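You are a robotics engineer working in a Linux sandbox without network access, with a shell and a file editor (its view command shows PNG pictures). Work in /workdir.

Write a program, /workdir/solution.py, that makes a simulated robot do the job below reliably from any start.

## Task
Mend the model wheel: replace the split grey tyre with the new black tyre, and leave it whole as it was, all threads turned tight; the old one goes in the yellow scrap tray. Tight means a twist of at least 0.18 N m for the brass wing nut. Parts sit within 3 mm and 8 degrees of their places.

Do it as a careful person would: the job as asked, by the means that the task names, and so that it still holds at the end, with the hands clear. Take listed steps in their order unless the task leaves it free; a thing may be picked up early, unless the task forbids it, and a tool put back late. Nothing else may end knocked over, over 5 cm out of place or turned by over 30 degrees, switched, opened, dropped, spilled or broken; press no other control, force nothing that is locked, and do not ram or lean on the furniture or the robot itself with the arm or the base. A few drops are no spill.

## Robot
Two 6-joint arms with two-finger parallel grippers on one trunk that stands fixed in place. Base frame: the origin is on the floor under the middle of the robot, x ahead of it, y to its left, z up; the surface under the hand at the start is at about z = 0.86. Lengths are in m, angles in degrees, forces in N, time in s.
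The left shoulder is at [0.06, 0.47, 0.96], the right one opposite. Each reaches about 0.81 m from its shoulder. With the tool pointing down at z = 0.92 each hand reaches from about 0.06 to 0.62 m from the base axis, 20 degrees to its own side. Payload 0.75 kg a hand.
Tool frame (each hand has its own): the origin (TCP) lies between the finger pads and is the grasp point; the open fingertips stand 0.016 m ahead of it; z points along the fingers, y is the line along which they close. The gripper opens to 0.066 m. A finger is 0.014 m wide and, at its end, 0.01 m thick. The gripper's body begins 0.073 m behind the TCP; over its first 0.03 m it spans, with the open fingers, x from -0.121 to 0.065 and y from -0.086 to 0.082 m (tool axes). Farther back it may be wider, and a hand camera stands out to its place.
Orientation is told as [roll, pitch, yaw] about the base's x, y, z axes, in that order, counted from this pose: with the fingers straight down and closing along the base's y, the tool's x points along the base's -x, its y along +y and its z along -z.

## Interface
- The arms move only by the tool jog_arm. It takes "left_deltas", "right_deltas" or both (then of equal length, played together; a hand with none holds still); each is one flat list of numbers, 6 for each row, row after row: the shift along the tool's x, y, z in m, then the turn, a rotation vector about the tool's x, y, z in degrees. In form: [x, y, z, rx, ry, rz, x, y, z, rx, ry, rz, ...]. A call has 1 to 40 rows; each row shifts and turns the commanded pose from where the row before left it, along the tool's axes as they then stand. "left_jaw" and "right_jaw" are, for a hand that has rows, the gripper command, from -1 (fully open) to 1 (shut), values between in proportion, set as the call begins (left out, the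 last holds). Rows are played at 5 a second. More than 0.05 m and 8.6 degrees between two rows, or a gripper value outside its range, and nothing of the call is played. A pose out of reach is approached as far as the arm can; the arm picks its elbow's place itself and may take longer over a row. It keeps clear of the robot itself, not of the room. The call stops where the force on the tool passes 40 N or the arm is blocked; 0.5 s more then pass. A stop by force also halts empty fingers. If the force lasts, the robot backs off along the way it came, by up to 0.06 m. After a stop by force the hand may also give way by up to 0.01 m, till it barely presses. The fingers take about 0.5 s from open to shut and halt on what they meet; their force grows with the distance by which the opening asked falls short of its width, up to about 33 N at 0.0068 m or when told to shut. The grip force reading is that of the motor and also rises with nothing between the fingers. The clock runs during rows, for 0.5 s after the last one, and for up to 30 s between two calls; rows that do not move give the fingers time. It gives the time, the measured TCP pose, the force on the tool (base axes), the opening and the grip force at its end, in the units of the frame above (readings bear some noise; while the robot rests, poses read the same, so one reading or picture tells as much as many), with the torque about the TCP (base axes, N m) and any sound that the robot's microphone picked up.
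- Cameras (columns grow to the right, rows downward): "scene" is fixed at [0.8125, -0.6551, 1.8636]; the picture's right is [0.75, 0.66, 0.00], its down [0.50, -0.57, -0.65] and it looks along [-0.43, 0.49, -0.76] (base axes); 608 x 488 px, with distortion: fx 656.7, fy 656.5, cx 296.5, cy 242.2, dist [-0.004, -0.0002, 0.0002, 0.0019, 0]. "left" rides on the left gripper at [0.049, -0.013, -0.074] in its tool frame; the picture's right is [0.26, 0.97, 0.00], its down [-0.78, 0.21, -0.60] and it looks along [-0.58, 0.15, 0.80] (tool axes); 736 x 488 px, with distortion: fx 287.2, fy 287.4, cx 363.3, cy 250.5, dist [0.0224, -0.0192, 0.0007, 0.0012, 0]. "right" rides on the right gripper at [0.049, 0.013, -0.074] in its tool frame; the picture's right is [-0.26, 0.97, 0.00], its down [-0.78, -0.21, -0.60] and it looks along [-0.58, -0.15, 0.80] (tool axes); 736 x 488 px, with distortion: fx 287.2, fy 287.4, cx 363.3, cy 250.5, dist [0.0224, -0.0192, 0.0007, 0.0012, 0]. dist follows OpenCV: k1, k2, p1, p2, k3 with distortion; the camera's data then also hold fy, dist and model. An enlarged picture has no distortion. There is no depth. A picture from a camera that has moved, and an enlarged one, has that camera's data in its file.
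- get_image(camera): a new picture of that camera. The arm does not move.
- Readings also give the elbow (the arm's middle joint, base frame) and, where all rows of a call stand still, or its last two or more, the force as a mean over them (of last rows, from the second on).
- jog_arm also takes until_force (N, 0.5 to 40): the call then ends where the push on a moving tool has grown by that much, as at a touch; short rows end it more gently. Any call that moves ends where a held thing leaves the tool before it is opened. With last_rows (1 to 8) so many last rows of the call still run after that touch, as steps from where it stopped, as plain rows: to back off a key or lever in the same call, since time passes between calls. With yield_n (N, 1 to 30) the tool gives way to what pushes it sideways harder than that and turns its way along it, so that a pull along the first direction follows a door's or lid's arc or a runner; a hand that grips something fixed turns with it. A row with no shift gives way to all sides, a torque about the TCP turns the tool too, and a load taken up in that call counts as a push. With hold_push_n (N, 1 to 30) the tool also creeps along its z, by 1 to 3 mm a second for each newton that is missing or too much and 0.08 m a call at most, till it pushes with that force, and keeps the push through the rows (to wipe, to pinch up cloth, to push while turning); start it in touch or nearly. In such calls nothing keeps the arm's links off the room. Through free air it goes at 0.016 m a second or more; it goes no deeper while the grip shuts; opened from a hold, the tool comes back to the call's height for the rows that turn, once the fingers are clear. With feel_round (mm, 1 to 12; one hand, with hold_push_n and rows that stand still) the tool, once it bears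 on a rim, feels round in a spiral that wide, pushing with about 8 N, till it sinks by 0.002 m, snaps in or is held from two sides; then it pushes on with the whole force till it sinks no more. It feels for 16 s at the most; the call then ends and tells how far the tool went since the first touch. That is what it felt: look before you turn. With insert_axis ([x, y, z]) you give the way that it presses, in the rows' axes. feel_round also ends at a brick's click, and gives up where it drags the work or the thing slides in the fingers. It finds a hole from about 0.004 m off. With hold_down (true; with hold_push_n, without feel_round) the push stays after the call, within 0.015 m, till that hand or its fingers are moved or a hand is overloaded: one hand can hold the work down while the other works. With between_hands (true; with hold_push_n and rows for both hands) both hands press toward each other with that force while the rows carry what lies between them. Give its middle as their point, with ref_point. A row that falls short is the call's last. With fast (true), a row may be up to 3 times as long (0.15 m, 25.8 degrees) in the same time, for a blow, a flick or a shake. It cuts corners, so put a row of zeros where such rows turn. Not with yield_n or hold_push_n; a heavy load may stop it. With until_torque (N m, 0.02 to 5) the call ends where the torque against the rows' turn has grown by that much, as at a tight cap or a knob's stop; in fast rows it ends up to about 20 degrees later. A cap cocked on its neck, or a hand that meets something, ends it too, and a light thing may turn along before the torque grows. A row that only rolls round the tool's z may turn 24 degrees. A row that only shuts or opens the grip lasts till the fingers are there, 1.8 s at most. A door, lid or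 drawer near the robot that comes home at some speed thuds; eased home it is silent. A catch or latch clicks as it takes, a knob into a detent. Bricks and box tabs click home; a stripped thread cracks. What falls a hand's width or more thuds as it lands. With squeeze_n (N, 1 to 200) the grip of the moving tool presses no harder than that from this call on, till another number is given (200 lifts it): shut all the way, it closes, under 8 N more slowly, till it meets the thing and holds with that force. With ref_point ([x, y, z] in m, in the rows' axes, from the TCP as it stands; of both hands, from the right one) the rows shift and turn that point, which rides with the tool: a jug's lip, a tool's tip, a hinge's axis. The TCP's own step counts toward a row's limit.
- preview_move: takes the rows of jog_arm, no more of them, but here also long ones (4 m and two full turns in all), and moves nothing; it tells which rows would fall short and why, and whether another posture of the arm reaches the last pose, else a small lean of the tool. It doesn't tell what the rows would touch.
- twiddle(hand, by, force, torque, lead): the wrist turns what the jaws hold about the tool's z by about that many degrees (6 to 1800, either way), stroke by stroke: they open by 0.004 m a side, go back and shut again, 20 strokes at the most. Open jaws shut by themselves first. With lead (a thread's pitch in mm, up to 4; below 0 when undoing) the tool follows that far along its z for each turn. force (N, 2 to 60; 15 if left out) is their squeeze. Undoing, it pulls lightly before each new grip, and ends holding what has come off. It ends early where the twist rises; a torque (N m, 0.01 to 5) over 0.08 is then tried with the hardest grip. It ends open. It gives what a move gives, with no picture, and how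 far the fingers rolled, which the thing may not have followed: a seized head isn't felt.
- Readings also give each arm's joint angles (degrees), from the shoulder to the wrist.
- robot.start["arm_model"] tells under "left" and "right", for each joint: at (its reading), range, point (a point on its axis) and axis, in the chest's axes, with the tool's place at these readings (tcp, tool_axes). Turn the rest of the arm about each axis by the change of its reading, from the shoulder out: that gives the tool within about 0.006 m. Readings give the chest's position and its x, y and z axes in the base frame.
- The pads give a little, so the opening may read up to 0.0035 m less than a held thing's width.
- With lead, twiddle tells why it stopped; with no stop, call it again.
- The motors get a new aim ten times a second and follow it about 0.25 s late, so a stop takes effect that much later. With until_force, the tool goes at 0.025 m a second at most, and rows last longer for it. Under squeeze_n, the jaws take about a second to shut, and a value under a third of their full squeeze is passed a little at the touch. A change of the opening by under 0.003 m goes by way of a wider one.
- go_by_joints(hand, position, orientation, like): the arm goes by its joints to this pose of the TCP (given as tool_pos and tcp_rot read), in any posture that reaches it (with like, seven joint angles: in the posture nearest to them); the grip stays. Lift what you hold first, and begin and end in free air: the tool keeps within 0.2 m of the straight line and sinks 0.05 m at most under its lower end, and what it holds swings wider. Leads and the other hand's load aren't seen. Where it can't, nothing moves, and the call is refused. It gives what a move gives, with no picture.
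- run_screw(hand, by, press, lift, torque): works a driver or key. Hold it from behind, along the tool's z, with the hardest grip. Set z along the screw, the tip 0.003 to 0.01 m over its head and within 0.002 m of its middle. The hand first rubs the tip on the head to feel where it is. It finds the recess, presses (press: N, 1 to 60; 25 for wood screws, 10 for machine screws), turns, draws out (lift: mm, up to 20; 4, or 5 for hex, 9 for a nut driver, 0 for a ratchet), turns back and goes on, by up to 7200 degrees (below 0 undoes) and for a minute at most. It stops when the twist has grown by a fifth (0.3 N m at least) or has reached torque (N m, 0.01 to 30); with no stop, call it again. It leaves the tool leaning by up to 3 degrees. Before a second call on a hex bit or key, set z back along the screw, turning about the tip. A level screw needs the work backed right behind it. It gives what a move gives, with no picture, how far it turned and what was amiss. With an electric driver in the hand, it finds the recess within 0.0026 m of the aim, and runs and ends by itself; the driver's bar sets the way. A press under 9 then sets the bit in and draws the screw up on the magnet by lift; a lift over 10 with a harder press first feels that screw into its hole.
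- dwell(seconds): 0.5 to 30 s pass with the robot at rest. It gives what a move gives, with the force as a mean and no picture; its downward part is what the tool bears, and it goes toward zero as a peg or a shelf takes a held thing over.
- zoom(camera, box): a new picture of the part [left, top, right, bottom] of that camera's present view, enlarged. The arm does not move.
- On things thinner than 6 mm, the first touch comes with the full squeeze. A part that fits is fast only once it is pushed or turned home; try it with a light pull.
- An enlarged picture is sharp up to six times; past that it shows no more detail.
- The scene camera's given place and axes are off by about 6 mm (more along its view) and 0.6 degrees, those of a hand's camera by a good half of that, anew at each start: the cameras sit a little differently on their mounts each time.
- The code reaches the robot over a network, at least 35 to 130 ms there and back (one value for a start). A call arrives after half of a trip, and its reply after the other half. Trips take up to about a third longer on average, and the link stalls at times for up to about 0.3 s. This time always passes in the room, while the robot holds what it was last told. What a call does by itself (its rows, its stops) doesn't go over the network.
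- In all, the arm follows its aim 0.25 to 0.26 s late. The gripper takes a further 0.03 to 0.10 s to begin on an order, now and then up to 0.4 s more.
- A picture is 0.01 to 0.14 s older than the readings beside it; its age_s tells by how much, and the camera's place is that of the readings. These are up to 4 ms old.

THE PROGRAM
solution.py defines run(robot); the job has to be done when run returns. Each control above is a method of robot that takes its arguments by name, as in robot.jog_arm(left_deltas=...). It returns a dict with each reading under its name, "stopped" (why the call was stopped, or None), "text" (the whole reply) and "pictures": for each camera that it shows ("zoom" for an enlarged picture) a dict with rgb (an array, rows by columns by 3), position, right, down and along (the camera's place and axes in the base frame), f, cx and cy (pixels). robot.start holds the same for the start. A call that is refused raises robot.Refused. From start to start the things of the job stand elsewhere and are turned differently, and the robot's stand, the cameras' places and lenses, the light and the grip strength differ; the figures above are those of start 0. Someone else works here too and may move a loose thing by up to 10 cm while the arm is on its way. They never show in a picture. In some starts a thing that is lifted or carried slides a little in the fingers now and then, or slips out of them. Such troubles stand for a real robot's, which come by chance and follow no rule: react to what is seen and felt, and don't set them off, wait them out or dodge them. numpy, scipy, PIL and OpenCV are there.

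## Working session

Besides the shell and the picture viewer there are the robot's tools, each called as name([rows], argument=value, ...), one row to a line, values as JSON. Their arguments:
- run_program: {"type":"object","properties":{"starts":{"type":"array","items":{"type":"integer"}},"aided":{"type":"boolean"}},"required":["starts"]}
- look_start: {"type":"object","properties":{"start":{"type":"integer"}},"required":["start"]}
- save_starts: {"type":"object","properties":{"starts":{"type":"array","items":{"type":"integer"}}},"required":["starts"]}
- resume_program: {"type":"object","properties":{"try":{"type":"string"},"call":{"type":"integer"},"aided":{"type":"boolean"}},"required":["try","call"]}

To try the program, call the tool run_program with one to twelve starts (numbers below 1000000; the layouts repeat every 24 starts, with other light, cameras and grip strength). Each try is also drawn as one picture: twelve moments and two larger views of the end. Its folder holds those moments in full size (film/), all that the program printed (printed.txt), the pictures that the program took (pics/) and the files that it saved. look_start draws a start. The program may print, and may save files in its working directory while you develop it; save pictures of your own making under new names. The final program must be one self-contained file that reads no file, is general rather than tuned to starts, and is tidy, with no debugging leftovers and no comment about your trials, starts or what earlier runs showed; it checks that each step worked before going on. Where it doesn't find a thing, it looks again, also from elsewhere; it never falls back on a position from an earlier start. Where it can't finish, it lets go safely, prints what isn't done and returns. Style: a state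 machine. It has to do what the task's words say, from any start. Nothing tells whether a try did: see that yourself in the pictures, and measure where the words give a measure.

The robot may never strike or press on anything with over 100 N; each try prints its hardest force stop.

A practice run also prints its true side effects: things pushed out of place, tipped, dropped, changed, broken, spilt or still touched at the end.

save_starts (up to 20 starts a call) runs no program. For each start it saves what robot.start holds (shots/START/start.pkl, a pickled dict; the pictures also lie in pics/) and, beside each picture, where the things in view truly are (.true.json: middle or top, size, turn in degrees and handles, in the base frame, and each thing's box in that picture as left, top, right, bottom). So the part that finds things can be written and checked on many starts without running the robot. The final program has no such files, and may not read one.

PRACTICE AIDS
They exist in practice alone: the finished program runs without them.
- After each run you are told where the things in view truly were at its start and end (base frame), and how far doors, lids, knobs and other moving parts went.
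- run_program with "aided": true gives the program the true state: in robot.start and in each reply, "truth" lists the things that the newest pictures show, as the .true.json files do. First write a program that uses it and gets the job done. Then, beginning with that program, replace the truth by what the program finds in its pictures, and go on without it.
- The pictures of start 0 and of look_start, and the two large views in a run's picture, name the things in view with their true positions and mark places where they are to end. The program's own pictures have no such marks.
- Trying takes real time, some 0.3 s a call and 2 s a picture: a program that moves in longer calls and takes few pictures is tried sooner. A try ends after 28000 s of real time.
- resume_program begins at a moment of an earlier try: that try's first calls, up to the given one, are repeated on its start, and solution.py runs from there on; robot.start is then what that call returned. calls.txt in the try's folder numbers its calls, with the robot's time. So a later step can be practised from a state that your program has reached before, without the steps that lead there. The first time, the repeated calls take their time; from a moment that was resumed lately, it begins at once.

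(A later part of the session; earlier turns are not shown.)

```bash
cd /workdir && sed -n 1,420p src/c_job.py
```

```text
Grasp = namedtuple('Grasp', 'place axes opening width on_table', defaults=[False])
LEANS = range(-28, 41, 4)
FINGER_GRID = np.array(list(product((-1, 0, 1), (-1, 1), (0, 1), np.arange(8) * 0.01))).T
GRIPPER_SLABS = ((-0.03, 0.03), 0.086, [-0.07]), ((0.04, 0.065), 0.03, [-0.063]), ((-0.121, -0.045), 0.04, [-0.073, -0.09, -0.11])
GRIPPER_BODY = np.array([point for xs, half, zs in GRIPPER_SLABS
                         for point in product(np.linspace(*xs, 5), np.linspace(-half, half, int(half / 0.006) + 1), zs)])


def fingers(place, axes, gap):
    """Points on the fingers, which grow wider and thicker from their tips up."""
    x, y, outer, back = FINGER_GRID
    return place + np.c_[x * (0.007 + 0.38 * back), y * (gap / 2 + outer * (0.010 + 0.3 * back)), 0.016 - back] @ axes.T


def over_floor(place, axes, floor):
    """This place of the tool, raised as far as it takes to keep the fingertips over a level."""
    return place + UP * max(0.0, floor - fingers(place, axes, 0.0)[:, 2].min())


def clears_table(place, axes):
    """Whether the gripper's body stays off the table at this pose."""
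    corners = np.array(list(product((-0.121, 0.065), (-0.086, 0.086), [-0.073])))
    return place[2] + (corners @ axes[2]).min() > TABLE + 0.006


def solid(points):
    """The planes that bound these points and all that is under them."""
    return ConvexHull(np.vstack([points, points * [1, 1, 0] + 0.8 * UP])).equations


class Part:
    """A loose thing. The fingers open to `opening` for it and close on `width`, at `handle` over its foot.

    Its foot meets the axle at the height `entry` and is home at `seat`; `lies` are the other ways in which it can rest.
    `tint` is the colour that tells it from a part of the same shape.
    """

    def __init__(self, name, shape, width, opening, handle, entry, seat, lies, tint=None):
        self.name, self.shape, self.width, self.opening, self.tint = name, shape, width, opening, tint
        self.handle, self.entry, self.seat = handle, entry, seat
        self.lies = [turn([np.radians(tilt), 0, 0]) @ spin(roll) for tilt, roll in lies]
        self.height = 2 * shape.middle[2]
        self.radius = np.hypot(*shape.points[:, :2].T).max()
        self.pose, self.last_place, self.doubt = None, None, 0.0

    def lowest(self, pose):
        return pose.carry(self.shape.points)[:, 2].min()

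    def rests(self, place, levels, awkward=False):
        """The poses in which it may lie at a place."""
        ways = [spin(yaw) for yaw in range(0, self.shape.symmetry or 1, 10)]
        ways += [spin(yaw) @ lie for lie in self.lies * awkward for yaw in range(0, 360, 15)]
        return [Pose(at(place - axes @ self.shape.middle, level - self.lowest(Pose(np.zeros(3), axes))), axes)
                for axes in ways for level in levels]

    def near(self, pose):
        """The poses to try round one in which it should be."""
        yaws = range(-30, 31, 10) if self.shape.symmetry else [0]
        return [Pose(pose.place + rise * UP, spin(yaw) @ pose.axes) for yaw in yaws for rise in (0, -0.003, 0.003)]

    def square_grasps(self):
        """The ways to close the fingers on its handle, each with the angle at which it would then sit askew."""
        pose = self.pose
        if self.shape is NUT and 45 < pose.tilt < 150:
            yield from self.wing_tip_grasps()
            return
        if self.shape is NUT:
            yaws = pose.yaw + np.array([0, 180])
        else:
            yaws = bearing(pose.axes[:, 2]) + np.array([0, 180]) if 8 < pose.tilt < 172 else range(0, 360, 15)
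        handle = pose.carry(UP * (self.handle if pose.tilt < 90 else self.height - self.handle))
        for yaw, lean in product(yaws, LEANS):
            axes = pointing_down(yaw, lean)
            place = over_floor(handle - 0.010 * axes[:, 2], axes, max(TABLE, self.lowest(pose)) + 0.0015)
            yield Grasp(place, axes, self.opening, self.width), angle_between(pose.axes[:, 2], -axes[:, 2]) + 0.2 * abs(lean)

    def wing_tip_grasps(self):
        """A wing nut on its side is taken by its wing tips, with the finger at the lower wing sliding on the table."""
        pose = self.pose
        wings = pose.axes[:, 0]
        for yaw in pose.yaw + np.array([-90, 90]):
            axes = turn(0.2 * wings[2] * np.cross(wings, UP)) @ pointing_down(yaw)
            place = over_floor(at(pose.carry(0.0135 * UP), TABLE), axes, max(TABLE, self.lowest(pose)))
            yield Grasp(place, axes, 0.046, 0.033, True), 30 * (axes[:, 0] @ pose.axes[:, 2] > 0)

    def loose_grasps(self):
        """Any ways to close the fingers on it; they only serve to move it into the open."""
        middle, points = self.pose.carry(self.shape.middle), self.pose.carry(self.shape.points)
        low, high = max(TABLE, points[:, 2].min()), points[:, 2].max()
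        for yaw, lean, floor in product(range(0, 360, 15), LEANS, [low] + [PLATE] * bool(low < PLATE < high - 0.004)):
            axes = pointing_down(yaw, lean)
            span = 2 * np.abs((points - middle) @ axes[:, 1]).max()
            if span < 0.061:
                place = over_floor(middle - 0.010 * axes[:, 2], axes, floor + 0.0015)
                yield Grasp(place, axes, min(0.066, span + 0.012), None), 0.3 * abs(lean) + 2000 * (floor - low)


class Job:
    TRAVEL = 0.985
    CLEAR = 0.948
    TIGHT = 0.33
    BLOCKED = 1000

    def __init__(self, robot):
        self.link = Link(robot)
        self.arms = [Arm(self.link, side, robot.start) for side in ('left', 'right')]
        first = robot.start['pictures']['scene']['rgb']
        self.scene_size, self.scene_white = np.array(first.shape[1::-1]), white_of(first)
        propped = [(tilt, 0) for tilt in (12, 24, 40, 56, 72, 90)]
        fallen = [(22, 0), (22, 90), (65, 0), (90, 19), (90, -19), (108, 0), (128, 0), (180, 0)]
        self.nut = Part('wing nut', NUT, 0.014, 0.045, 0.009, 0.933, 0.926, fallen)
        self.ring = Part('bead ring', RING, 0.042, 0.051, 0.0075, 0.933, 0.918, propped)
        self.old_tyre = Part('grey tyre', TYRE, 0.058, 0.066, 0.012, 0.918, 0.894, propped, 'grey')
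        self.new_tyre = Part('black tyre', TYRE, 0.058, 0.066, 0.012, 0.918, 0.894, propped, 'black')
        self.rim = Part('rim', RIM, 0.030, 0.050, 0.021, 0.897, 0.890, propped)
        self.parts = self.nut, self.ring, self.old_tyre, self.new_tyre, self.rim
        self.main = self.busy = self.axle = self.stand = self.tray = self.overview = None
        self.part = self.held = self.width = None
        self.calibrated, self.binned, self.refitted, self.tight = [], False, False, False

    # Seeing

    def scene(self, point=None, radius=None):
        """A picture from the fixed camera: all of its view, or the ball round a point."""
        size = self.scene_size
        half, middle = size / 2, size / 2
        if point is not None:
            half = half * np.clip(2 * radius * self.overview.scale(point) / size[1], 1 / 6, 1)
            middle = np.clip(self.overview.project(point), half, size - half)
        box = [int(round(v)) for v in np.r_[middle - half, middle + half]]
        view = View(self.link.call('zoom', camera='scene', box=box)['pictures']['zoom'], self.scene_white)
        if point is None:
            self.overview = view
        return view

    def close_up(self, arm, part, pose, margin):
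        """A picture of a part's place, from this hand or, with none, from the fixed camera."""
        middle, radius = pose.carry(part.shape.middle), part.shape.radius + margin
        return arm.look(arm.box_round(ball(middle, radius))) if arm else self.scene(middle, radius)

    def spot(self, arm, part, reach=0.012):
        """Look closely at a part that should be lying about where it was last known to be."""
        self.part = part
        view = self.close_up(arm, part, part.pose, reach)
        pose, mark = match([view], part.shape, part.near(part.pose), reach, [3, 3, 3, 3, 3, 8])
        if mark < 0.35:
            other = self.search(view, part, part.pose.carry(part.shape.middle), [max(TABLE, part.lowest(part.pose))])
            pose, mark = other if other[1] > 0.4 else (pose, mark)
        part.pose = pose
        part.doubt = part.doubt + 0.07 if mark < 0.3 else 0.0
        if part.doubt:
            raise Mishap(f'the {part.name} is not as it should be')
        if part is self.ring:
            part.pose = right_side_out(view, part.pose)

    def in_tray(self, place, reach=0.06):
        return self.tray is not None and np.abs(self.tray.inverse().carry(place)[:2]).max() < reach

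    def leads(self, part, afar):
        """Where a lost part may be: the camera that shows it, the place and the levels. Goes on to other viewpoints."""
        chart, floors = Chart(self.axle, 0.34), [TABLE, TABLE + 0.006]

        def patches(eye):
            if eye is None:
                self.park(self.busy)
            view = eye.look() if eye else self.scene()
            marked = chart.patches(view, part.shape.colour, TABLE + part.height / 2, part.radius / 2 + part.width / 4, 8)
            places = [place for place, mark in marked if mark > 0.12]
            return sorted(places, key=lambda place: part is self.nut and self.in_tray(place, 0.075))[:4]

        def from_above(place):
            arm = min(self.calibrated or self.arms, key=lambda arm: apart(place, arm.shoulder))
            place_of_hand = at(place - 0.02 * along(arm.azimuth(place)), 1.02)
            if arm.swing_for(place_of_hand, FINGERS_DOWN) < 30:
                self.travel(arm, place_of_hand)
                yield arm, place, floors

        def from_over_the_axle(roll):
            yaw = self.main.azimuth(self.axle) + roll
            self.travel(self.main, at(self.axle - 0.02 * along(yaw), 1.0), pointing_down(yaw))
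            yield self.main, self.axle, np.arange(min(part.seat, 0.918), part.entry + 0.003, 0.004)
            yield from ((self.main, place, floors) for place in patches(self.main))

        if afar:
            yield from [(None, self.tray.place, [TABLE + 0.004])] if self.binned else []
            yield from ((None, place, floors) for place in patches(None))
        elif part.last_place is not None and apart(part.last_place, self.axle) > 0.04:
            yield from from_above(part.last_place)
        yield from from_over_the_axle(0)
        places = patches(None)
        yield from ((None, place, floors) for place in places)
        for place in places:
            yield from from_above(place)
        for roll in (120, -120):
            yield from from_over_the_axle(roll)
        for corner in product((-0.025, 0.025), (-0.025, 0.025), [0]) if self.tray else []:
            yield from from_above(self.tray.carry(corner))

    def trust(self, view, part, pose):
        """What a match is worth: the tyres differ only in tint, and the yellow tray's edges mimic the brass nut."""
        if part.tint:
            others = [tyre.pose for tyre in (self.old_tyre, self.new_tyre) if tyre is not part and tyre.pose]
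            if any(np.linalg.norm(pose.place - other.place) < 0.015 for other in others):
                return 0.0
            return tinted(view, part.shape, pose, part.tint) if pose.tilt < 20 else 1.0
        return 0.7 if part is self.nut and self.in_tray(pose.place, 0.075) else 1.0

    def search(self, view, part, place, levels):
        """The likeliest pose of a part that lies in any way near a place, and its mark."""
        pose, mark = match([view], part.shape, part.rests(place, levels, True), 0.025, [3, 3, 3, 4, 4, 8], keep=8)
        return pose, mark * self.trust(view, part, pose)

    def locate(self, part, afar=False):
        """The pose of a part. If that isn't known, it is looked for: first where it last was, or first from afar."""
        self.part, found, best = part, part.pose, 0.3
        for eye, place, levels in self.leads(part, afar) if found is None else []:
            pose, mark = self.search(self.close_up(eye, part, Pose(at(place, np.mean(levels))), 0.03), part, place, levels)
            if mark > best:
                sink = 0.0 if eye else part.lowest(pose) - TABLE - 0.004 * self.in_tray(pose.place)
                found, best = Pose(pose.place - sink * UP, pose.axes), mark
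            if best > 0.38 + part.doubt:
                break
        if found is None:
            raise Mishap(f'the {part.name} is not to be found')
        part.pose = found
        return found

    def see_tray(self, views):
        self.tray, mark = Chart(self.axle, 0.34).square(views, 'yellow', TABLE + 0.018, 0.12)
        note('tray', rel(self.tray.place), self.tray.yaw, mark, true_of('tray') and rel(true_of('tray')['centre'] + DBG['off']))  #D
        if mark < 0.25:
            self.tray = None
            raise Mishap('the scrap tray is not to be seen')

    def on_axle(self, part):
        pose = self.locate(part)
        return apart(pose.place, self.axle) < 0.04 and part.lowest(pose) > 0.88

    def seated(self, part):
        pose = self.locate(part)
        return apart(pose.place, self.axle) < 0.004 and abs(pose.place[2] - part.seat) < 0.003 and pose.tilt < 5

    def check_grip(self, arm):
        if not -0.006 < arm.now().gap - self.width < 0.002:
            raise Mishap(f'the {self.part.name} is not well in the hand')

    def in_hand(self, arm):
        """See how the part sits in the fingers; the angle between its axis and theirs."""
        self.check_grip(arm)
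        view = self.close_up(arm, self.part, Pose(*arm.pose()) * self.held, 0.008)
        yaws = range(-30, 31, 15) if self.part.shape.symmetry else [0]
        guesses = [view.tool * Pose([0, 0, dz], turn([0, np.radians(pitch), 0]) @ spin(yaw)) * self.held
                   for dz, pitch, yaw in product((0, -0.003, 0.003, 0.006), (0, -8, 8, -16, 16), yaws)]
        pose, mark = match([view], self.part.shape, guesses, 0.008, [3, 1, 3, 3, 6, 10], view.tool.axes)
        if mark < 0.25:
            raise Mishap(f'the {self.part.name} is not seen in the hand')
        self.held = view.tool.inverse() * pose
        note('held', self.part.name, self.held.place * 1000, np.degrees(self.held.axes[:2, 2]), self.held.yaw)  #D
        return angle_between(self.held.axes[:, 2], -UP)

    def ground(self, part):
        """What is round about, but for this part: a chart of the bare table, and the solids that are known."""
        ignore = None if self.held else (part.pose.carry(part.shape.middle), part.radius + 0.008)
        chart = Chart(self.axle, 0.34).survey([self.scene(), self.busy.look()], ignore)
        square = np.array(list(product((-1, 1), (-1, 1), [0])))
        things = [self.stand.carry(square * half + (top - TABLE) * UP) for half, top in ((0.036, PLATE), (0.009, 0.897))]
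        things += [other.pose.carry(other.shape.points[::3]) for other in self.parts if other.pose and other is not part]
        if self.tray:
            wall = square * [0.002, 0.06, 0] + [0.059, 0, 0.024]
            things += [self.tray.carry(wall @ spin(side).T) for side in range(0, 360, 90)]
        support = TABLE if self.held else part.lowest(part.pose) + 0.004
        return chart, [solid(points) for points in things if points[:, 2].max() > support]

    # Moving

    @staticmethod
    def rise(arm, height):
        for _ in range(4):
            place, axes = arm.pose()
            if place[2] > height - 0.006:
                break
            arm.move(*arm.reachable(at(place, height + 0.004), axes), step=0.02)

    def park(self, arm):
        self.rise(arm, 1.04)
        arm.move(np.array([0.30, 0.42 * arm.outward, 1.10]), pointing_down(0))

    def travel(self, arm, place, axes=None):
        """Go to a pose by way of a height that clears the wheel, with the other arm out of the way."""
        if self.busy not in (None, arm):
            self.park(self.busy)
        self.busy = arm
        axes = pointing_down(arm.azimuth(place)) if axes is None else axes
        here, here_axes = arm.pose()
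        if apart(here, place) > 0.02 or angle_between(axes[:, 1], here_axes[:, 1]) > 20:
            self.rise(arm, self.TRAVEL)
            arm.move(*arm.reachable(at(place, max(place[2], self.TRAVEL + 0.004)), axes), step=0.025)
        arm.move(*arm.reachable(place, axes), step=0.02)

    def clear_over(self, top, height, by_wheel):
        """The place this high over a thing's top; it clears the tray, and next to the wheel it is no lower than the given level."""
        return at(top, max(top[2] + height, 0.92 * self.in_tray(top, 0.1), by_wheel * (apart(top, self.axle) < 0.1)))

    def calibrate(self, arm, shape, pose, coarse=None):
        """Learn how far the hand and its camera are from where they are read, by rolling the hand over a part."""
        coarse, coarse_pose = coarse or (shape, pose)
        top = pose.carry(2 * shape.middle)
        hover, views, hits, box = self.clear_over(top, 0.045, 0.975), [], [], None
        arm.error = np.zeros(15)
        self.travel(arm, hover + 0.035 * UP)
        for roll in (0, 90, -90, -165):
            for _ in range(2):
                arm.move(*arm.reachable(hover, pointing_down(arm.azimuth(hover) + roll)))
            if box is None:
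                tips = Pose(*arm.pose()).carry([[0.01, side * 0.04, 0.016] for side in (-1, 1)])
                box = arm.box_round(np.vstack([ball(top - 0.02 * UP, 0.055), tips]))
            view = arm.look(box)
            guesses = [Pose(coarse_pose.place + rise * UP, coarse_pose.axes) for rise in np.arange(-3, 4) * 0.004]
            seen, mark = match([view], coarse, guesses, 0.035, [4, 4, 8, 5, 5, 0.1])
            if mark > 0.25:
                views.append(view)
                hits.append(edges_near(view, coarse, seen, 0.0005))
                adjust(arm, views, hits, coarse_pose)
        tips = find_tips(views) if len(views) > 2 else None
        if tips is not None:
            adjust(arm, views, hits, coarse_pose, tips)
            for reach in (0.002, 0.001, 0.0005):
                adjust(arm, views, [edges_near(view, shape, pose, reach) for view in views], pose, tips)
            note('cal', np.degrees(arm.error[:6]), arm.error[6:12] * 1000, np.degrees(arm.error[12:]), likeness(views, shape, pose))  #D
            [record([view], shape, pose) for view in views]  #D
        if tips is None or likeness(views, shape, pose) < 0.3:
            arm.error = np.zeros(15)
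            raise Mishap('the hand cannot be set true')
        self.calibrated.append(arm)

    # Handling

    def awkwardness(self, arm, place, axes, gaps, ground):
        """What speaks against this pose of the hand, in degrees of lean: crowded fingers and a strained wrist."""
        chart, solids = ground
        points = np.vstack([fingers(place, axes, gap) for gap in gaps] + [place + GRIPPER_BODY @ axes.T])
        points = points[points[:, 2] < 0.955]
        clear = min([(points @ planes[:, :3].T + planes[:, 3]).max(axis=1).min() for planes in solids], default=1.0)
        room = (chart.room_at(points) + 10 * np.maximum(points[:, 2] - 0.885, 0)).min()
        roll, bend = abs(wrap(yaw_of(axes) - arm.azimuth(place))), arm.bend(place, axes)
        return (self.BLOCKED * np.sum(clear < np.array([0.001, -0.004])) + 3000 * max(0, 0.008 - clear) + 2000 * max(0, 0.012 - room)
                + roll / 20 + 100 * (roll > 160) + 3 * max(0, 25 - bend, bend - 110))

    def best_grasp(self, part, ground, costs, like=None):
        """The arm and the grasp that take this part best; costs holds the arms to choose from, with what speaks against each."""
        for grasps, limit in ((part.square_grasps, self.BLOCKED), (part.loose_grasps, 2 * self.BLOCKED)):
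            options = [(cost + costs[arm] + self.awkwardness(arm, grasp.place, grasp.axes, (grasp.opening, grasp.width or part.width), ground)
                        + (0 if like is None else 20 * np.linalg.norm(rotvec_of(grasp.axes @ like.T))), arm, grasp)
                       for grasp, cost in grasps() for arm in costs
                       if clears_table(grasp.place, grasp.axes) and arm.slack(*arm.above(grasp.place, grasp.axes, 0.03)) > -0.003]
            cost, arm, grasp = min(options, key=lambda option: option[0], default=(limit, None, None))
            if cost < limit:
                note('grasp', part.name, arm.side, grasps.__name__, 'roll', wrap(yaw_of(grasp.axes) - arm.azimuth(part.pose.place)), 'lean', np.degrees(-(spin(-arm.azimuth(grasp.place)) @ grasp.axes)[:2, 2]), 'cost', cost)  #D
                return arm, grasp
        raise Mishap(f'no hand can get at the {part.name}')

    def set_true(self, arm, near):
        """Calibrate the second arm on a round part that lies flat, as near to this place as may be."""
        flat = [part for part in (self.ring, self.old_tyre, self.new_tyre)
                if part.pose and part.pose.tilt < 8 and (part is self.ring or not self.on_axle(part))]
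        if not flat:
            raise Mishap('there is nothing to set the hand true by')
        self.part = min(flat, key=lambda part: apart(part.pose.place, near) + apart(part.pose.place, arm.shoulder))
        self.calibrate(arm, self.part.shape, self.part.pose)

    def go_over(self, arm, part, grasp, facing=False):
        """Hover over a grasp, clear of the part, or so that the fingers face it; tells how high."""
        height = self.clear_over(at(grasp.place, part.pose.carry(part.shape.points)[:, 2].max()), 0.030, 0.955)[2] - grasp.place[2]
        back = 0.6 * facing * height * at(grasp.axes[:, 2], 0.0)
        self.travel(arm, *arm.above(grasp.place - back, grasp.axes, height))
        return height

    def take(self, part, takers):
        """Go over a part, look at it, close the fingers on it and lift it clear; the arm, and whether its grasp is square."""
        arms = [self.main] if self.on_axle(part) else self.arms
        ground = self.ground(part)
        arm, grasp = self.best_grasp(part, ground, {arm: 0 if arm in takers else 30 if arm in self.calibrated else 55 for arm in arms})
        if arm not in self.calibrated:
            self.set_true(arm, grasp.place)
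        arm.open_to(0.066, 1)
        for _ in range(3):
            self.go_over(arm, part, grasp, facing=True)
            self.spot(arm, part, 0.02)
            before, grasp = grasp, self.best_grasp(part, ground, {arm: 0}, grasp.axes)[1]
            if angle_between(before.axes[:, 2], grasp.axes[:, 2]) < 10:
                break
        height = self.go_over(arm, part, grasp)
        arm.open_to(grasp.opening, 1)
        arm.approach(grasp.place, grasp.axes, height)
        if arm.creep(grasp.place + 0.003 * UP * grasp.on_table, slack=0.002) > 0.004:
            raise Mishap(f'the fingers do not get down to the {part.name}')
        arm.centre(grasp.place, 0.0008)
        if grasp.on_table:
            arm.creep(grasp.place - 0.008 * UP, slack=0.0015, step=0.002, ease=0)
        if grasp.width is None:
            part.pose = Pose(at(part.pose.carry(part.shape.middle), part.lowest(part.pose)))
        self.shut(arm, part, grasp.width)
        self.lift(arm)
        return arm, grasp.width is not None

    def shut(self, arm, part, width):
        arm.open_to(0, 5)
        self.part, self.width = part, width or arm.now().gap
        self.check_grip(arm)
        self.held = Pose(*arm.pose()).inverse() * part.pose

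    def carried(self, arm):
        return Pose(*arm.pose()) * self.held

    def lift(self, arm):
        """Raise the held part: straight up the axle, or first out from under the wheel."""
        pose, (place, axes) = self.carried(arm), arm.pose()
        middle = pose.carry(self.part.shape.middle)
```

```bash
cd /workdir && sed -n 421,808p src/c_job.py
```

```text
        overhung = self.part.radius + 0.034 - apart(middle, self.axle)
        if apart(pose.place, self.axle) < 0.015:
            arm.creep(at(pose.place, max(self.part.entry + 0.003, pose.place[2] + 0.002)), self.held.place, ease=0)
        elif overhung > 0 and self.part.lowest(pose) < 0.88:
            arm.move(*arm.reachable(place + (overhung + 0.003) * along(bearing(middle - self.axle)) + 0.012 * UP, axes), step=0.008)
        self.rise(arm, arm.pose()[0][2] + 0.02)
        self.check_grip(arm)

    def standing(self, place, yaw, lean=90):
        """The tool's pose that stands the held part at a place, as upright as this much lean allows."""
        axes = pointing_down(yaw)
        righted = rotvec_of(righting(axes @ self.held.axes[:, 2]))
        axes = turn(righted * min(1.0, np.radians(lean) / (np.linalg.norm(righted) + 1e-9))) @ axes
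        return place - axes @ self.held.place, axes

    def best_setting(self, arm, place, yaws, ground):
        """The yaw and the pose in reach at which the held part, or else a fingertip, best meets the level of this place."""
        gaps, options = (self.width, max(self.part.opening, self.width + 0.008)), []
        for yaw, lean in product(yaws, np.arange(min(52, angle_between(self.held.axes[:, 2], -UP)), -4, -4).clip(0)):
            tool_place, axes = arm.reachable(*self.standing(place, yaw, lean))
            pose = Pose(tool_place, axes) * self.held
            low = min(self.part.lowest(pose), fingers(tool_place, axes, self.width)[:, 2].min())
            tool_place = tool_place + place - at(pose.carry(self.part.shape.middle), low)
            crowding = self.awkwardness(arm, tool_place, axes, gaps, ground) if ground else abs(yaw - arm.azimuth(place))
            options.append((crowding + pose.tilt + self.BLOCKED * (not clears_table(tool_place, axes)), yaw, tool_place, axes))
        return min(options, key=lambda option: option[0])[1:]

    def let_go(self, arm):
        part = self.part
        part.pose, self.held = self.carried(arm), None
        arm.open_to(max(part.opening, self.width + 0.008), 4)
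        self.rise(arm, arm.pose()[0][2] + part.height + 0.016)

    def roll_upright(self, arm, tool_place):
        """Press the held part on the table and draw the hand along, so that it rolls toward upright in the slackened fingers."""
        arm.creep(tool_place - 0.008 * UP, slack=0.004, step=0.002, ease=0)
        way, radius = -along(bearing(self.carried(arm).axes[:, 2])), self.part.radius
        for shift, squeeze in ((0.006 * way, 200), (0.55 * radius * way, 7), (radius * (0.5 * way - 0.15 * UP), 7)):
            place, axes = arm.pose()
            arm.move(place + shift, axes, step=0.002, jaw=1, squeeze_n=squeeze)

    def put_down(self, arm, place, ground=None, look=True):
        """Set the held part down at a place and see how it came to rest; with no look, it has to be looked for again."""
        part = self.part
        yaw, tool_place, axes = self.best_setting(arm, place, arm.azimuth(place) + np.arange(-150, 151, 15), ground)
        self.travel(arm, *arm.above(tool_place, axes, 0.035))
        if look:
            self.in_hand(arm)
            _, tool_place, axes = self.best_setting(arm, place, [yaw], ground)
        arm.approach(tool_place, axes, 0.018)
        askew = look and self.carried(arm).tilt > 30
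        if askew:
            self.roll_upright(arm, tool_place)
        else:
            arm.creep(tool_place - 0.002 * UP, slack=0.004)
        self.let_go(arm)
        note('let go', part.name, 'tilt', part.pose.tilt)  #D
        level, part.last_place = look and not askew, place
        part.pose = Pose(at(part.pose.place, place[2]), righting(part.pose.axes[:, 2]) @ part.pose.axes) if level else None
        if level:
            self.spot(arm, part)

    def set_aside(self, arm, taker, look=True):
        """Put the held part on the bare table near the wheel, where the taker can get it too."""
        self.rise(arm, self.TRAVEL)
        ground = self.ground(self.part)
        chart, radius = ground[0], self.part.radius
        places = np.dstack([chart.places, np.full(chart.room.shape, TABLE + 0.05)])
        spare = np.min([one.slack(places, FINGERS_DOWN) + 0.03 * (one is not self.main) for one in (arm, taker)], axis=0)
        away = np.linalg.norm(chart.places - self.axle[:2], axis=-1)
        worth = (4 * np.minimum(chart.room - radius, 0.035) + np.minimum(spare, 0.05) + 2 * np.minimum(spare, 0)
                 + np.minimum(chart.inland, 0.1) - 0.5 * away - 4 * np.maximum(0.105 - away, 0) - (chart.room < radius + 0.005))
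        cell = np.unravel_index(worth.argmax(), worth.shape)
        note('spot', places[cell] - self.axle, chart.room[cell], spare[cell], chart.inland[cell])  #D
        self.put_down(arm, at(chart.places[cell], TABLE), ground, look)

    def take_off(self, part):
        arm, square = self.take(part, [self.main])
        self.set_aside(arm, self.main, square)

    def fetch(self, part, takers, skew):
        """Get a part into the hand of one of the takers, askew by so many degrees at most; it may be set down on the way."""
        for _ in range(8):
            arm, square = self.take(part, takers)
            if square and arm in takers and self.in_hand(arm) <= skew:
                return arm
            self.set_aside(arm, takers[0], square)
        raise Failed(f'the {part.name} cannot be taken squarely')

    def put_on(self, arm, part, skew, roll=0):
        """Lower the held part onto the axle till its foot is down at its seat; a nut only as far as the thread."""
        yaw, home = arm.azimuth(self.axle) + roll, part.entry - 0.001 if part is self.nut else part.seat
        middle = (part.entry + home) / 2
        self.travel(arm, *arm.above(*self.standing(at(self.axle, middle), yaw), self.CLEAR + 0.008 - middle))
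        for shift in 0.0012 * np.array([[0, 0, 0], [1, 0, 0], [-1, 0, 0], [0, 1, 0], [0, -1, 0]]):
            if self.in_hand(arm) > skew + 3:
                break
            arm.approach(*self.standing(at(self.axle + shift, middle), yaw), self.CLEAR - middle)
            goal = at(self.axle + shift, home - 0.002)
            short = arm.creep(goal, self.held.place, step=0.002, ease=0.004 * (part is not self.nut))
            note('came to', self.carried(arm).place[2])  #D
            self.check_grip(arm)
            if short < 0.005:
                return
            self.lift(arm)
        raise Mishap(f'the {part.name} does not go onto the axle')

    def fit(self, part, skew):
        """One try at seating a part on the axle, with a look at how it sits."""
        arm = self.fetch(part, [self.main], skew)
        self.put_on(arm, part, skew)
        self.let_go(arm)
        self.spot(arm, part)

    # The wing nut

    def see_nut(self):
        """Look at the nut on the stud, between the open fingers; the height of its foot."""
        nut = self.part = self.nut
        view = self.close_up(self.main, nut, nut.pose, 0.008)
        guesses = nut.rests(self.axle, nut.pose.place[2] + np.array([-0.0015, 0.0015]))
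        pose, mark = match([view], NUT, guesses, 0.005, [1, 1, 3, 2, 2, 10])
        if mark < 0.3 or apart(pose.place, self.axle) > 0.004:
            raise Mishap('the wing nut is not on the stud')
        nut.pose = Pose(at(self.axle, pose.place[2]), spin(pose.yaw))
        return pose.place[2]

    def on_stud(self):
        return self.on_axle(self.nut) and apart(self.nut.pose.place, self.axle) < 0.004 and self.nut.pose.tilt < 15

    def grip_nut(self, sense):
        """Grip the nut on the stud with the hand rolled back for a stroke; sense 1 undoes it."""
        arm, nut = self.main, self.nut
        azimuth = arm.azimuth(self.axle)
        place = at(self.axle, max(0.9467, nut.pose.place[2] + 0.018))
        axes = pointing_down(azimuth + sense * (wrap(sense * (nut.pose.yaw - azimuth) + 70, 180) - 70))
        here = Pose(*arm.pose())
        if apart(here.place, place) > 0.005 or here.place[2] > place[2] + 0.012 or here.tilt < 177:
            self.travel(arm, *arm.above(place, axes, 0.03))
            arm.open_to(nut.opening, 1)
            arm.approach(place, axes, 0.02)
        else:
            arm.roll_to(wrap(yaw_of(axes) - azimuth))
        for tries in range(4):
            height = arm.pose()[0][2]
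            if not 0.9448 < height < place[2] + 0.002:
                arm.creep(at(place, np.clip(height, 0.9465, place[2] + 0.001)), step=0.002)
            elif tries:
                break
            arm.centre(place, 0.0008)
        self.shut(arm, nut, nut.width)

    def release_nut(self):
        arm = self.main
        self.nut.pose, self.held = Pose(self.nut.pose.place, spin(self.carried(arm).yaw)), None
        arm.open_to(self.nut.opening)
        return self.see_nut()

    # States

    def find_wheel(self):
        for arm in self.arms:
            self.park(arm)
        self.axle, best = None, 0.25
        for place, _ in Chart([0.45, 0.0], 0.4).patches(self.scene(), 'red', 0.924, 0.021, 3):
            guesses = [Pose(at(place, TABLE), spin(yaw)) for yaw in range(0, 90, 5)]
            wheel, mark = match([self.scene(place - 0.03 * UP, 0.065)], WHEEL, guesses, 0.012, [3, 3, 3, 1, 1, 5])
            if mark > best:
                break
        else:
            raise Mishap('the wheel is not to be found')
        self.axle = at(wheel.carry([0, 0, 0.06]), TABLE)
        self.main = self.busy = min(self.arms, key=lambda arm: apart(self.axle, arm.shoulder))
        align(self)  #D
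        self.stand = Pose(self.axle, spin(wheel.yaw))
        self.see_tray([self.overview])
        for part in (self.nut, self.ring, self.old_tyre, self.rim):
            part.pose = Pose(at(self.axle, part.seat))
        self.locate(self.new_tyre, afar=True)
        self.calibrate(self.main, WHEEL, self.stand, (RING, Pose(at(self.axle, self.ring.seat))))
        self.see_nut()
        return self.undo_nut

    def undo_nut(self):
        """Half turns, till the nut has climbed the thread and climbs no more; the wheel has to stay down as it is lifted."""
        arm, nut = self.main, self.nut
        if not self.on_stud():
            return self.remove_nut
        heights = [nut.pose.place[2]]
        while True:
            high = heights[-1] > nut.seat + 0.004
            self.grip_nut(1)
            ended = (arm.roll_to(110, 12, until_torque=0.25) if high else arm.roll_to(110))['stopped']
            level = len(heights) > 5 and sum(heights[-2:]) - sum(heights[-6:-4]) < 0.0024
            if high and (ended or level or self.carried(arm).place[2] > nut.entry):
                break
            heights.append(self.release_nut())
            if len(heights) > 30:
                raise Failed('the wing nut does not come loose')
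        note('heights', np.array(heights) * 1000, ended)  #D
        foot = self.carried(arm).place
        arm.creep(foot + 0.003 * UP, self.held.place, ease=0)
        view = self.close_up(arm, self.ring, self.ring.pose, 0.008)
        ring, mark = match([view], RING, self.ring.near(self.ring.pose), 0.004, [2, 2, 3, 2, 2, 1])
        if mark > 0.2 and ring.place[2] > self.ring.seat + 0.002:
            arm.creep(at(foot, heights[-1]), self.held.place)
            self.release_nut()
            return self.undo_nut
        self.lift(arm)
        self.set_aside(arm, arm)
        return self.remove_nut

    def remove_nut(self):
        if not self.on_axle(self.nut):
            return self.start_nut if self.refitted else self.remove_ring
        self.take_off(self.nut)
        return self.remove_nut

    def remove_ring(self):
        if not self.on_axle(self.ring):
            return self.scrap_tyre
        self.take_off(self.ring)
        return self.remove_ring

    def scrapped(self):
        """Whether the grey tyre lies on the floor of the tray."""
        if self.tray is None:
            self.park(self.busy)
            self.see_tray([self.scene()])
        tyre = self.locate(self.old_tyre)
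        return self.in_tray(tyre.place, 0.036) and self.old_tyre.lowest(tyre) < TABLE + 0.012 and tyre.tilt < 12

    def scrap_tyre(self):
        """A tyre that has fallen into the tray is taken up once more, if it can be, and set down properly."""
        if self.scrapped() and self.binned:
            return self.inspect if self.tight else self.fit_tyre
        self.binned = self.scrapped()
        swings = {arm: arm.swing_for(self.tray.place + 0.05 * UP, FINGERS_DOWN) for arm in self.arms}
        takers = [arm for arm in self.arms if swings[arm] <= max(22, min(swings.values()))]
        arm, self.binned = self.fetch(self.old_tyre, takers, 30), False
        for _ in range(3):
            place = self.tray.place
            self.travel(arm, at(place - 0.03 * along(arm.azimuth(place)), self.TRAVEL + 0.02))
            self.see_tray([self.scene(), arm.look()])
            if apart(place, self.tray.place) < 0.015:
                break
        if arm.swing_for(self.tray.place + 0.05 * UP, FINGERS_DOWN) > 36:
            raise Mishap('the scrap tray is beyond this arm')
        self.put_down(arm, self.tray.place + 0.004 * UP)
        self.binned = True
        return self.scrap_tyre

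    def rim_seated(self):
        if self.rim.pose is not None:
            self.travel(self.main, at(self.axle, self.TRAVEL))
            self.spot(self.main, self.rim)
        return self.seated(self.rim)

    def fit_tyre(self):
        tyre = self.new_tyre
        if self.seated(tyre):
            return self.fit_ring
        if self.on_axle(tyre):
            self.take_off(tyre)
        elif self.rim_seated():
            self.fit(tyre, 26)
        else:
            self.fit(self.rim, 15)
        return self.fit_tyre

    def fit_ring(self):
        if self.seated(self.ring):
            return self.start_nut
        self.fit(self.ring, 14)
        return self.fit_ring

    def start_nut(self):
        """Set the nut on the stud and give it most of a turn."""
        self.refitted = True
        if self.on_stud():
            return self.drive_nut
        arm = self.fetch(self.nut, [self.main], 6)
        self.put_on(arm, self.nut, 6, 140)
        self.nut.pose = self.carried(arm)
        arm.roll_to(-140, 14)
        arm.nudge(0.008 * UP)
        self.release_nut()
        return self.drive_nut

    def drive_nut(self):
        """Half turns, till the nut meets the ring."""
        arm, nut = self.main, self.nut
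        if not self.on_stud():
            return self.start_nut
        heights = []
        while len(heights) < 8 or sum(heights[-2:]) < sum(heights[-8:-6]) - 0.002:
            self.grip_nut(-1)
            met = arm.roll_to(-110, 10, until_torque=0.12)['stopped']
            heights.append(self.release_nut())
            if met and heights[-1] < nut.seat + 0.002:
                note('heights', np.array(heights) * 1000)  #D
                return self.tighten_nut
        note('heights', np.array(heights) * 1000)  #D
        return self.undo_nut

    def tighten_nut(self):
        arm, twists = self.main, [0.0]
        self.locate(self.nut)
        self.grip_nut(-1)
        while np.mean(twists[-2:]) < self.TIGHT and arm.roll_angle() > -150 and len(twists) < 80:
            arm.jog([0, 0, 0, 0, 0, 1.5] * 2 + STILL * 3)
            twists.append(arm.now().torque[2])
        note('twists', *twists)  #D
        self.tight = self.release_nut() < self.nut.seat + 0.0025 and np.mean(twists[-2:]) >= self.TIGHT
        return self.inspect if self.tight else self.drive_nut

    def inspect(self):
        self.travel(self.main, at(self.axle, self.TRAVEL))
        for part in (self.nut, self.ring):
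            self.locate(part)
            self.spot(self.main, part)
        if not (self.on_stud() and self.seated(self.ring)):
            raise Failed('the wheel is not whole')
        self.park(self.busy)
        self.see_tray([self.scene()])
        self.old_tyre.pose = None
        self.locate(self.old_tyre, afar=True)
        return None if self.scrapped() else self.scrap_tyre

    def aloft(self, arm):
        """Whether a part is in the hand and would fall if it were let go."""
        if self.held is None or arm.now().gap < 0.002:
            return False
        pose = self.carried(arm)
        return self.part.lowest(pose) > (self.part.entry + 0.001 if apart(pose.place, self.axle) < 0.006 else TABLE + 0.012)

    def recover(self):
        """After a mishap: set down what is still in the hand, get clear, and forget where the part was."""
        arm, part = self.busy, self.part
        if arm is None:
            return
        try:
            if self.aloft(arm):
                self.width = arm.now().gap
                self.set_aside(arm, self.main, look=False)
        finally:
            if part:
                known = self.carried(arm) if self.held else part.pose
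                part.pose, part.last_place = None, known.place if known else part.last_place
            self.held = None
            arm.open_to(max(0.04, arm.now().gap + 0.01))
            self.rise(arm, self.TRAVEL)
            arm.open_to(0.066, 1)

    def withdraw(self):
        if self.busy:
            self.park(self.busy)


def run(robot):
    job = Job(robot)
    state, trouble, mishaps = job.find_wheel, None, 0
    for _ in range(60):
        try:
            if trouble:
                job.recover()
            trouble = None
            enter(job, state)  #D
            state = state()
        except (Mishap, robot.Refused) as mishap:
            print('Mishap:', mishap)
            note('MISHAP', mishap)  #D
            trouble, mishaps = mishap, mishaps + 1
        except Exception as failure:
            note(traceback.format_exc())  #D
            trouble = failure
            break
        if state is None or mishaps > 12:
            break
    for step in [job.recover] * bool(trouble) + [job.withdraw]:
        try:
            step()
        except Exception as failure:
            print('While clearing the hands:', failure)
    if state is None:
        print('Done: the new tyre is on, the wing nut is tight and the old tyre is in the tray.')
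    else:
        print(f'Not done: "{state.__name__.replace("_", " ")}" and the steps after it;', trouble or 'too many tries')
```

```bash
cd /workdir && cat src/z_debug.py src/x_drop.py; head -c 1500 solution.py
```

```text
import pickle, sys, time, traceback
np.set_printoptions(precision=1, suppress=True, linewidth=220)
DBG = {'job': None, 'off': np.zeros(3), 'n': 0, 'calls': 0, 'log': open('log.txt', 'w'), 'truth': {}, 't0': time.time()}
_call = Link.call
def _counted(self, control, **a):
    r = _call(self, control, **a); DBG['calls'] += 1
    for t in r.get('truth') or []:
        if 'centre' in t: DBG['truth'][t['name']] = (t, DBG['calls'])
    return r
Link.call = _counted
def fmt(v):
    if isinstance(v, (float, np.floating)): return f'{v:.4f}'.rstrip('0') if abs(v) < 2 else f'{v:.1f}'
    if isinstance(v, np.ndarray) and np.abs(v).max() < 0.5: return np.array2string(v, precision=3)
    return str(v)
def note(*a):
    print(f"#{DBG['calls']}", *map(fmt, a), file=DBG['log'], flush=True)
def rel(p):
    j = DBG['job']
    return (p - (j.axle * [1, 1, 0] if j and j.axle is not None else 0)) * 1000
def trace(arm, rows, reply):
    n = arm.now()
    if not hasattr(arm, 'aim'): arm.aim = Reading(arm.link.robot.start, arm.side)
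    for r in np.reshape(rows, (-1, 6)):
        arm.aim.place = arm.aim.place + arm.aim.axes @ r[:3]; arm.aim.axes = arm.aim.axes @ turn(np.radians(r[3:]))
    extra = [k for k in reply if 'reach' in k or 'sound' in k or 'heard' in k or 'micro' in k]
    if reply['stopped'] or any('reach' in k for k in extra): arm.aim = arm.now()
    p, R = arm.pose(); j = DBG['job']; az = arm.azimuth(p); M = spin(az).T
    who = [f.name for f in traceback.extract_stack()[-7:-2] if f.name not in ('jog', 'run', '<module>')][-3:]
    held = f" foot={rel(j.carried(arm).place)} lean={np.degrees((M @ R @ j.held.axes)[:2, 2])}" if j and j.held else f" p={rel(p)} lean={np.degrees(-(M @ R)[:2, 2])}"
    note(' ', '/'.join(who), f"{arm.side[0]}{held} roll={wrap(yaw_of(R) - az):.0f} aim={M @ (arm.aim.place - n.place) * 1000} gap={n.gap * 1000:.1f} F={M @ n.force} Tz={n.torque[2]}", reply['stopped'] or '', [(k, reply[k]) for k in extra] or '')
NAMES = {id(NUT): 'brass wing nut', id(RING): 'red bead ring', id(TYRE): 'tyre', id(RIM): 'rim', id(WHEEL): 'wheel'}
def true_of(name):
    for k, (t, n) in DBG['truth'].items():
        if k.endswith(name) and n >= DBG['calls'] - 1: return t
def record(views, shape, pose):
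    v = views[0]; DBG['n'] += 1; name = NAMES.get(id(shape), '?'); name = DBG['job'].part.name if name == 'tyre' else name; m = likeness(views, shape, pose); t = true_of(name)
    tr = f"| true {rel(np.array(t['centre']) + DBG['off']) - [0, 0, shape.middle[2] * 1000]} tilt {t['tilt']} yaw {t['yaw']}" if t else ''
    who = traceback.extract_stack()[-3].name
    note(f"SEE{DBG['n']}", who, name, rel(pose.carry(shape.middle) - shape.middle), f'tilt {pose.tilt:.1f} yaw {pose.yaw:.0f} m={m:.2f}', tr)
    im = np.ascontiguousarray((255 * (v.rgb / 255.) ** 0.8).astype(np.uint8)); P, U, N = shape.outline(v, pose)
    for u, q in zip(U, edges_near(v, shape, pose, 0.0004)[3]): cv2.circle(im, tuple(u.round().astype(int)), 2, (0, 255, 0) if q > 0.3 else (255, 0, 255), -1)
    cv2.putText(im, f"{DBG['n']} #{DBG['calls']} {who} {name} {m:.2f}", (5, 28), 0, 0.9, (0, 255, 255), 2)
    cv2.imwrite(f"see{DBG['n']:03d}.jpg", im[:, :, ::-1])
    pickle.dump(dict(call=DBG['calls'], name=name, who=who, f=v.f, middle=v.middle, place=v.place, axes=v.axes, tool=(v.tool.place, v.tool.axes) if v.arm else None, pose=(pose.place, pose.axes), true=t, off=DBG['off'], white=v.white, m=m), open(f"see{DBG['n']:03d}.pkl", 'wb'))
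def align(job):
    t = DBG['truth'].get('red bead ring')
    if t: DBG['off'] = (job.axle - t[0]['centre']) * [1, 1, 0]
    note('axle', job.axle * 1000, 'off', DBG['off'] * 1000)
def save(name, *things):
    class P(pickle.Pickler):
        def persistent_id(self, o):
            if isinstance(o, Link): return 'link'
            if isinstance(o, (type, Shape)):
                return next((k for k, v in globals().items() if v is o and k[0].isupper()), None)
        def reducer_override(self, o):
            if type(o).__name__ == 'View': return type(None), ()
            if globals().get(type(o).__name__) is type(o): return object.__new__, (type(o),), o.__dict__
            return NotImplemented
    P(open(name, 'wb')).dump(things)
def restore(link, path):
    class U(pickle.Unpickler):
        def persistent_load(self, n): return link if n == 'link' else globals()[n]
    return U(open(path, 'rb')).load()
def enter(job, state):
    DBG['job'] = job
    line = f"== {state.__name__} call {DBG['calls']} t={job.link.reply['clock']:.0f} real={time.time() - DBG['t0']:.0f}"
    note(line)
    save(f"state{DBG['calls']}.pkl", job, state.__name__, DBG['off'])


PLAN = {'wing nut': 0.8, 'bead ring': 0.4, 'grey tyre': 0.5, 'black tyre': 0.5}
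_jog = Arm.jog
def _dropping(self, rows, jaw=None, **o):
    j = DBG['job']
    if 'rng' not in DBG:
        DBG['rng'] = np.random.default_rng(int(abs(self.link.robot.start['left_tool_pos'][0] * 1e7 + self.link.robot.start['right_tool_pos'][1] * 1e5)) + SEED); DBG['dropped'] = set()
    names = [f.name for f in traceback.extract_stack()]
    if j and j.held and 'travel' in names and 'rise' not in names and 'recover' not in names and self.pose()[0][2] > 0.975 and len(rows) > 6:
        key = j.part.name, 'put_on' in names
        if key not in DBG['dropped']:
            DBG['dropped'].add(key)
            if DBG['rng'].random() < PLAN[j.part.name]:
                n = int(DBG['rng'].integers(0, len(rows) // 6 + 1))
                if n: _jog(self, rows[:6 * n])
                note('FORCED DROP', *key, rel(j.carried(self).place))
                _jog(self, rows[6 * n:6 * n + 6] + STILL * 2, jaw=-1); _jog(self, STILL * 3, jaw=1)
                raise Mishap('forced drop of ' + j.part.name)
    return _jog(self, rows, jaw, **o)
Arm.jog = _dropping
SEED = 0
from collections import namedtuple
from functools import cached_property
from itertools import product

import cv2
import numpy as np
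from scipy.spatial import ConvexHull
from scipy.spatial.transform import Rotation

TABLE = 0.86
PLATE = 0.868
UP = np.array([0.0, 0.0, 1.0])
FINGERS_DOWN = np.diag([-1.0, 1.0, -1.0])
STILL = [0.0] * 6


class Failed(Exception):
    """A step that cannot be finished."""


class Mishap(Failed):
    """A step that went amiss and can be tried again after a new look."""


def turn(rotvec):
    return Rotation.from_rotvec(rotvec).as_matrix()


def rotvec_of(matrix):
    return Rotation.from_matrix(matrix).as_rotvec()


def angle_between(a, b):
    return np.degrees(np.arccos(np.clip(np.dot(a, b), -1, 1)))


def spin(degrees):
    return turn(UP * np.radians(degrees))


def wrap(degrees, period=360.0):
    return (degrees + period / 2) % period - period / 2


def bearing(vector):
    return np.degrees(np.arctan2(vector[1], vector[0]))


def along(degrees):
    return np.array([np.cos(np.radians(degrees)), np.sin(np.radians(degrees)), 0.0])


def at(place, z):
    return np.array([place[0], place[1], z])


def apart(a, b):
    return float(np.hypot(a[0] - b[0], a[1] - b[1]))


def yaw_of(axes):
    return bearing(spin(-90) @ axes[:, 1])


def pointing_down(yaw, lean=0.0):
    """Tool axes with the fingers down, or leaning out by some degrees toward the yaw."""
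    return spin(yaw) @ turn([0.0, -np.radians(lean), 0.0]) @ FINGERS_DOWN


def righting(axis
```

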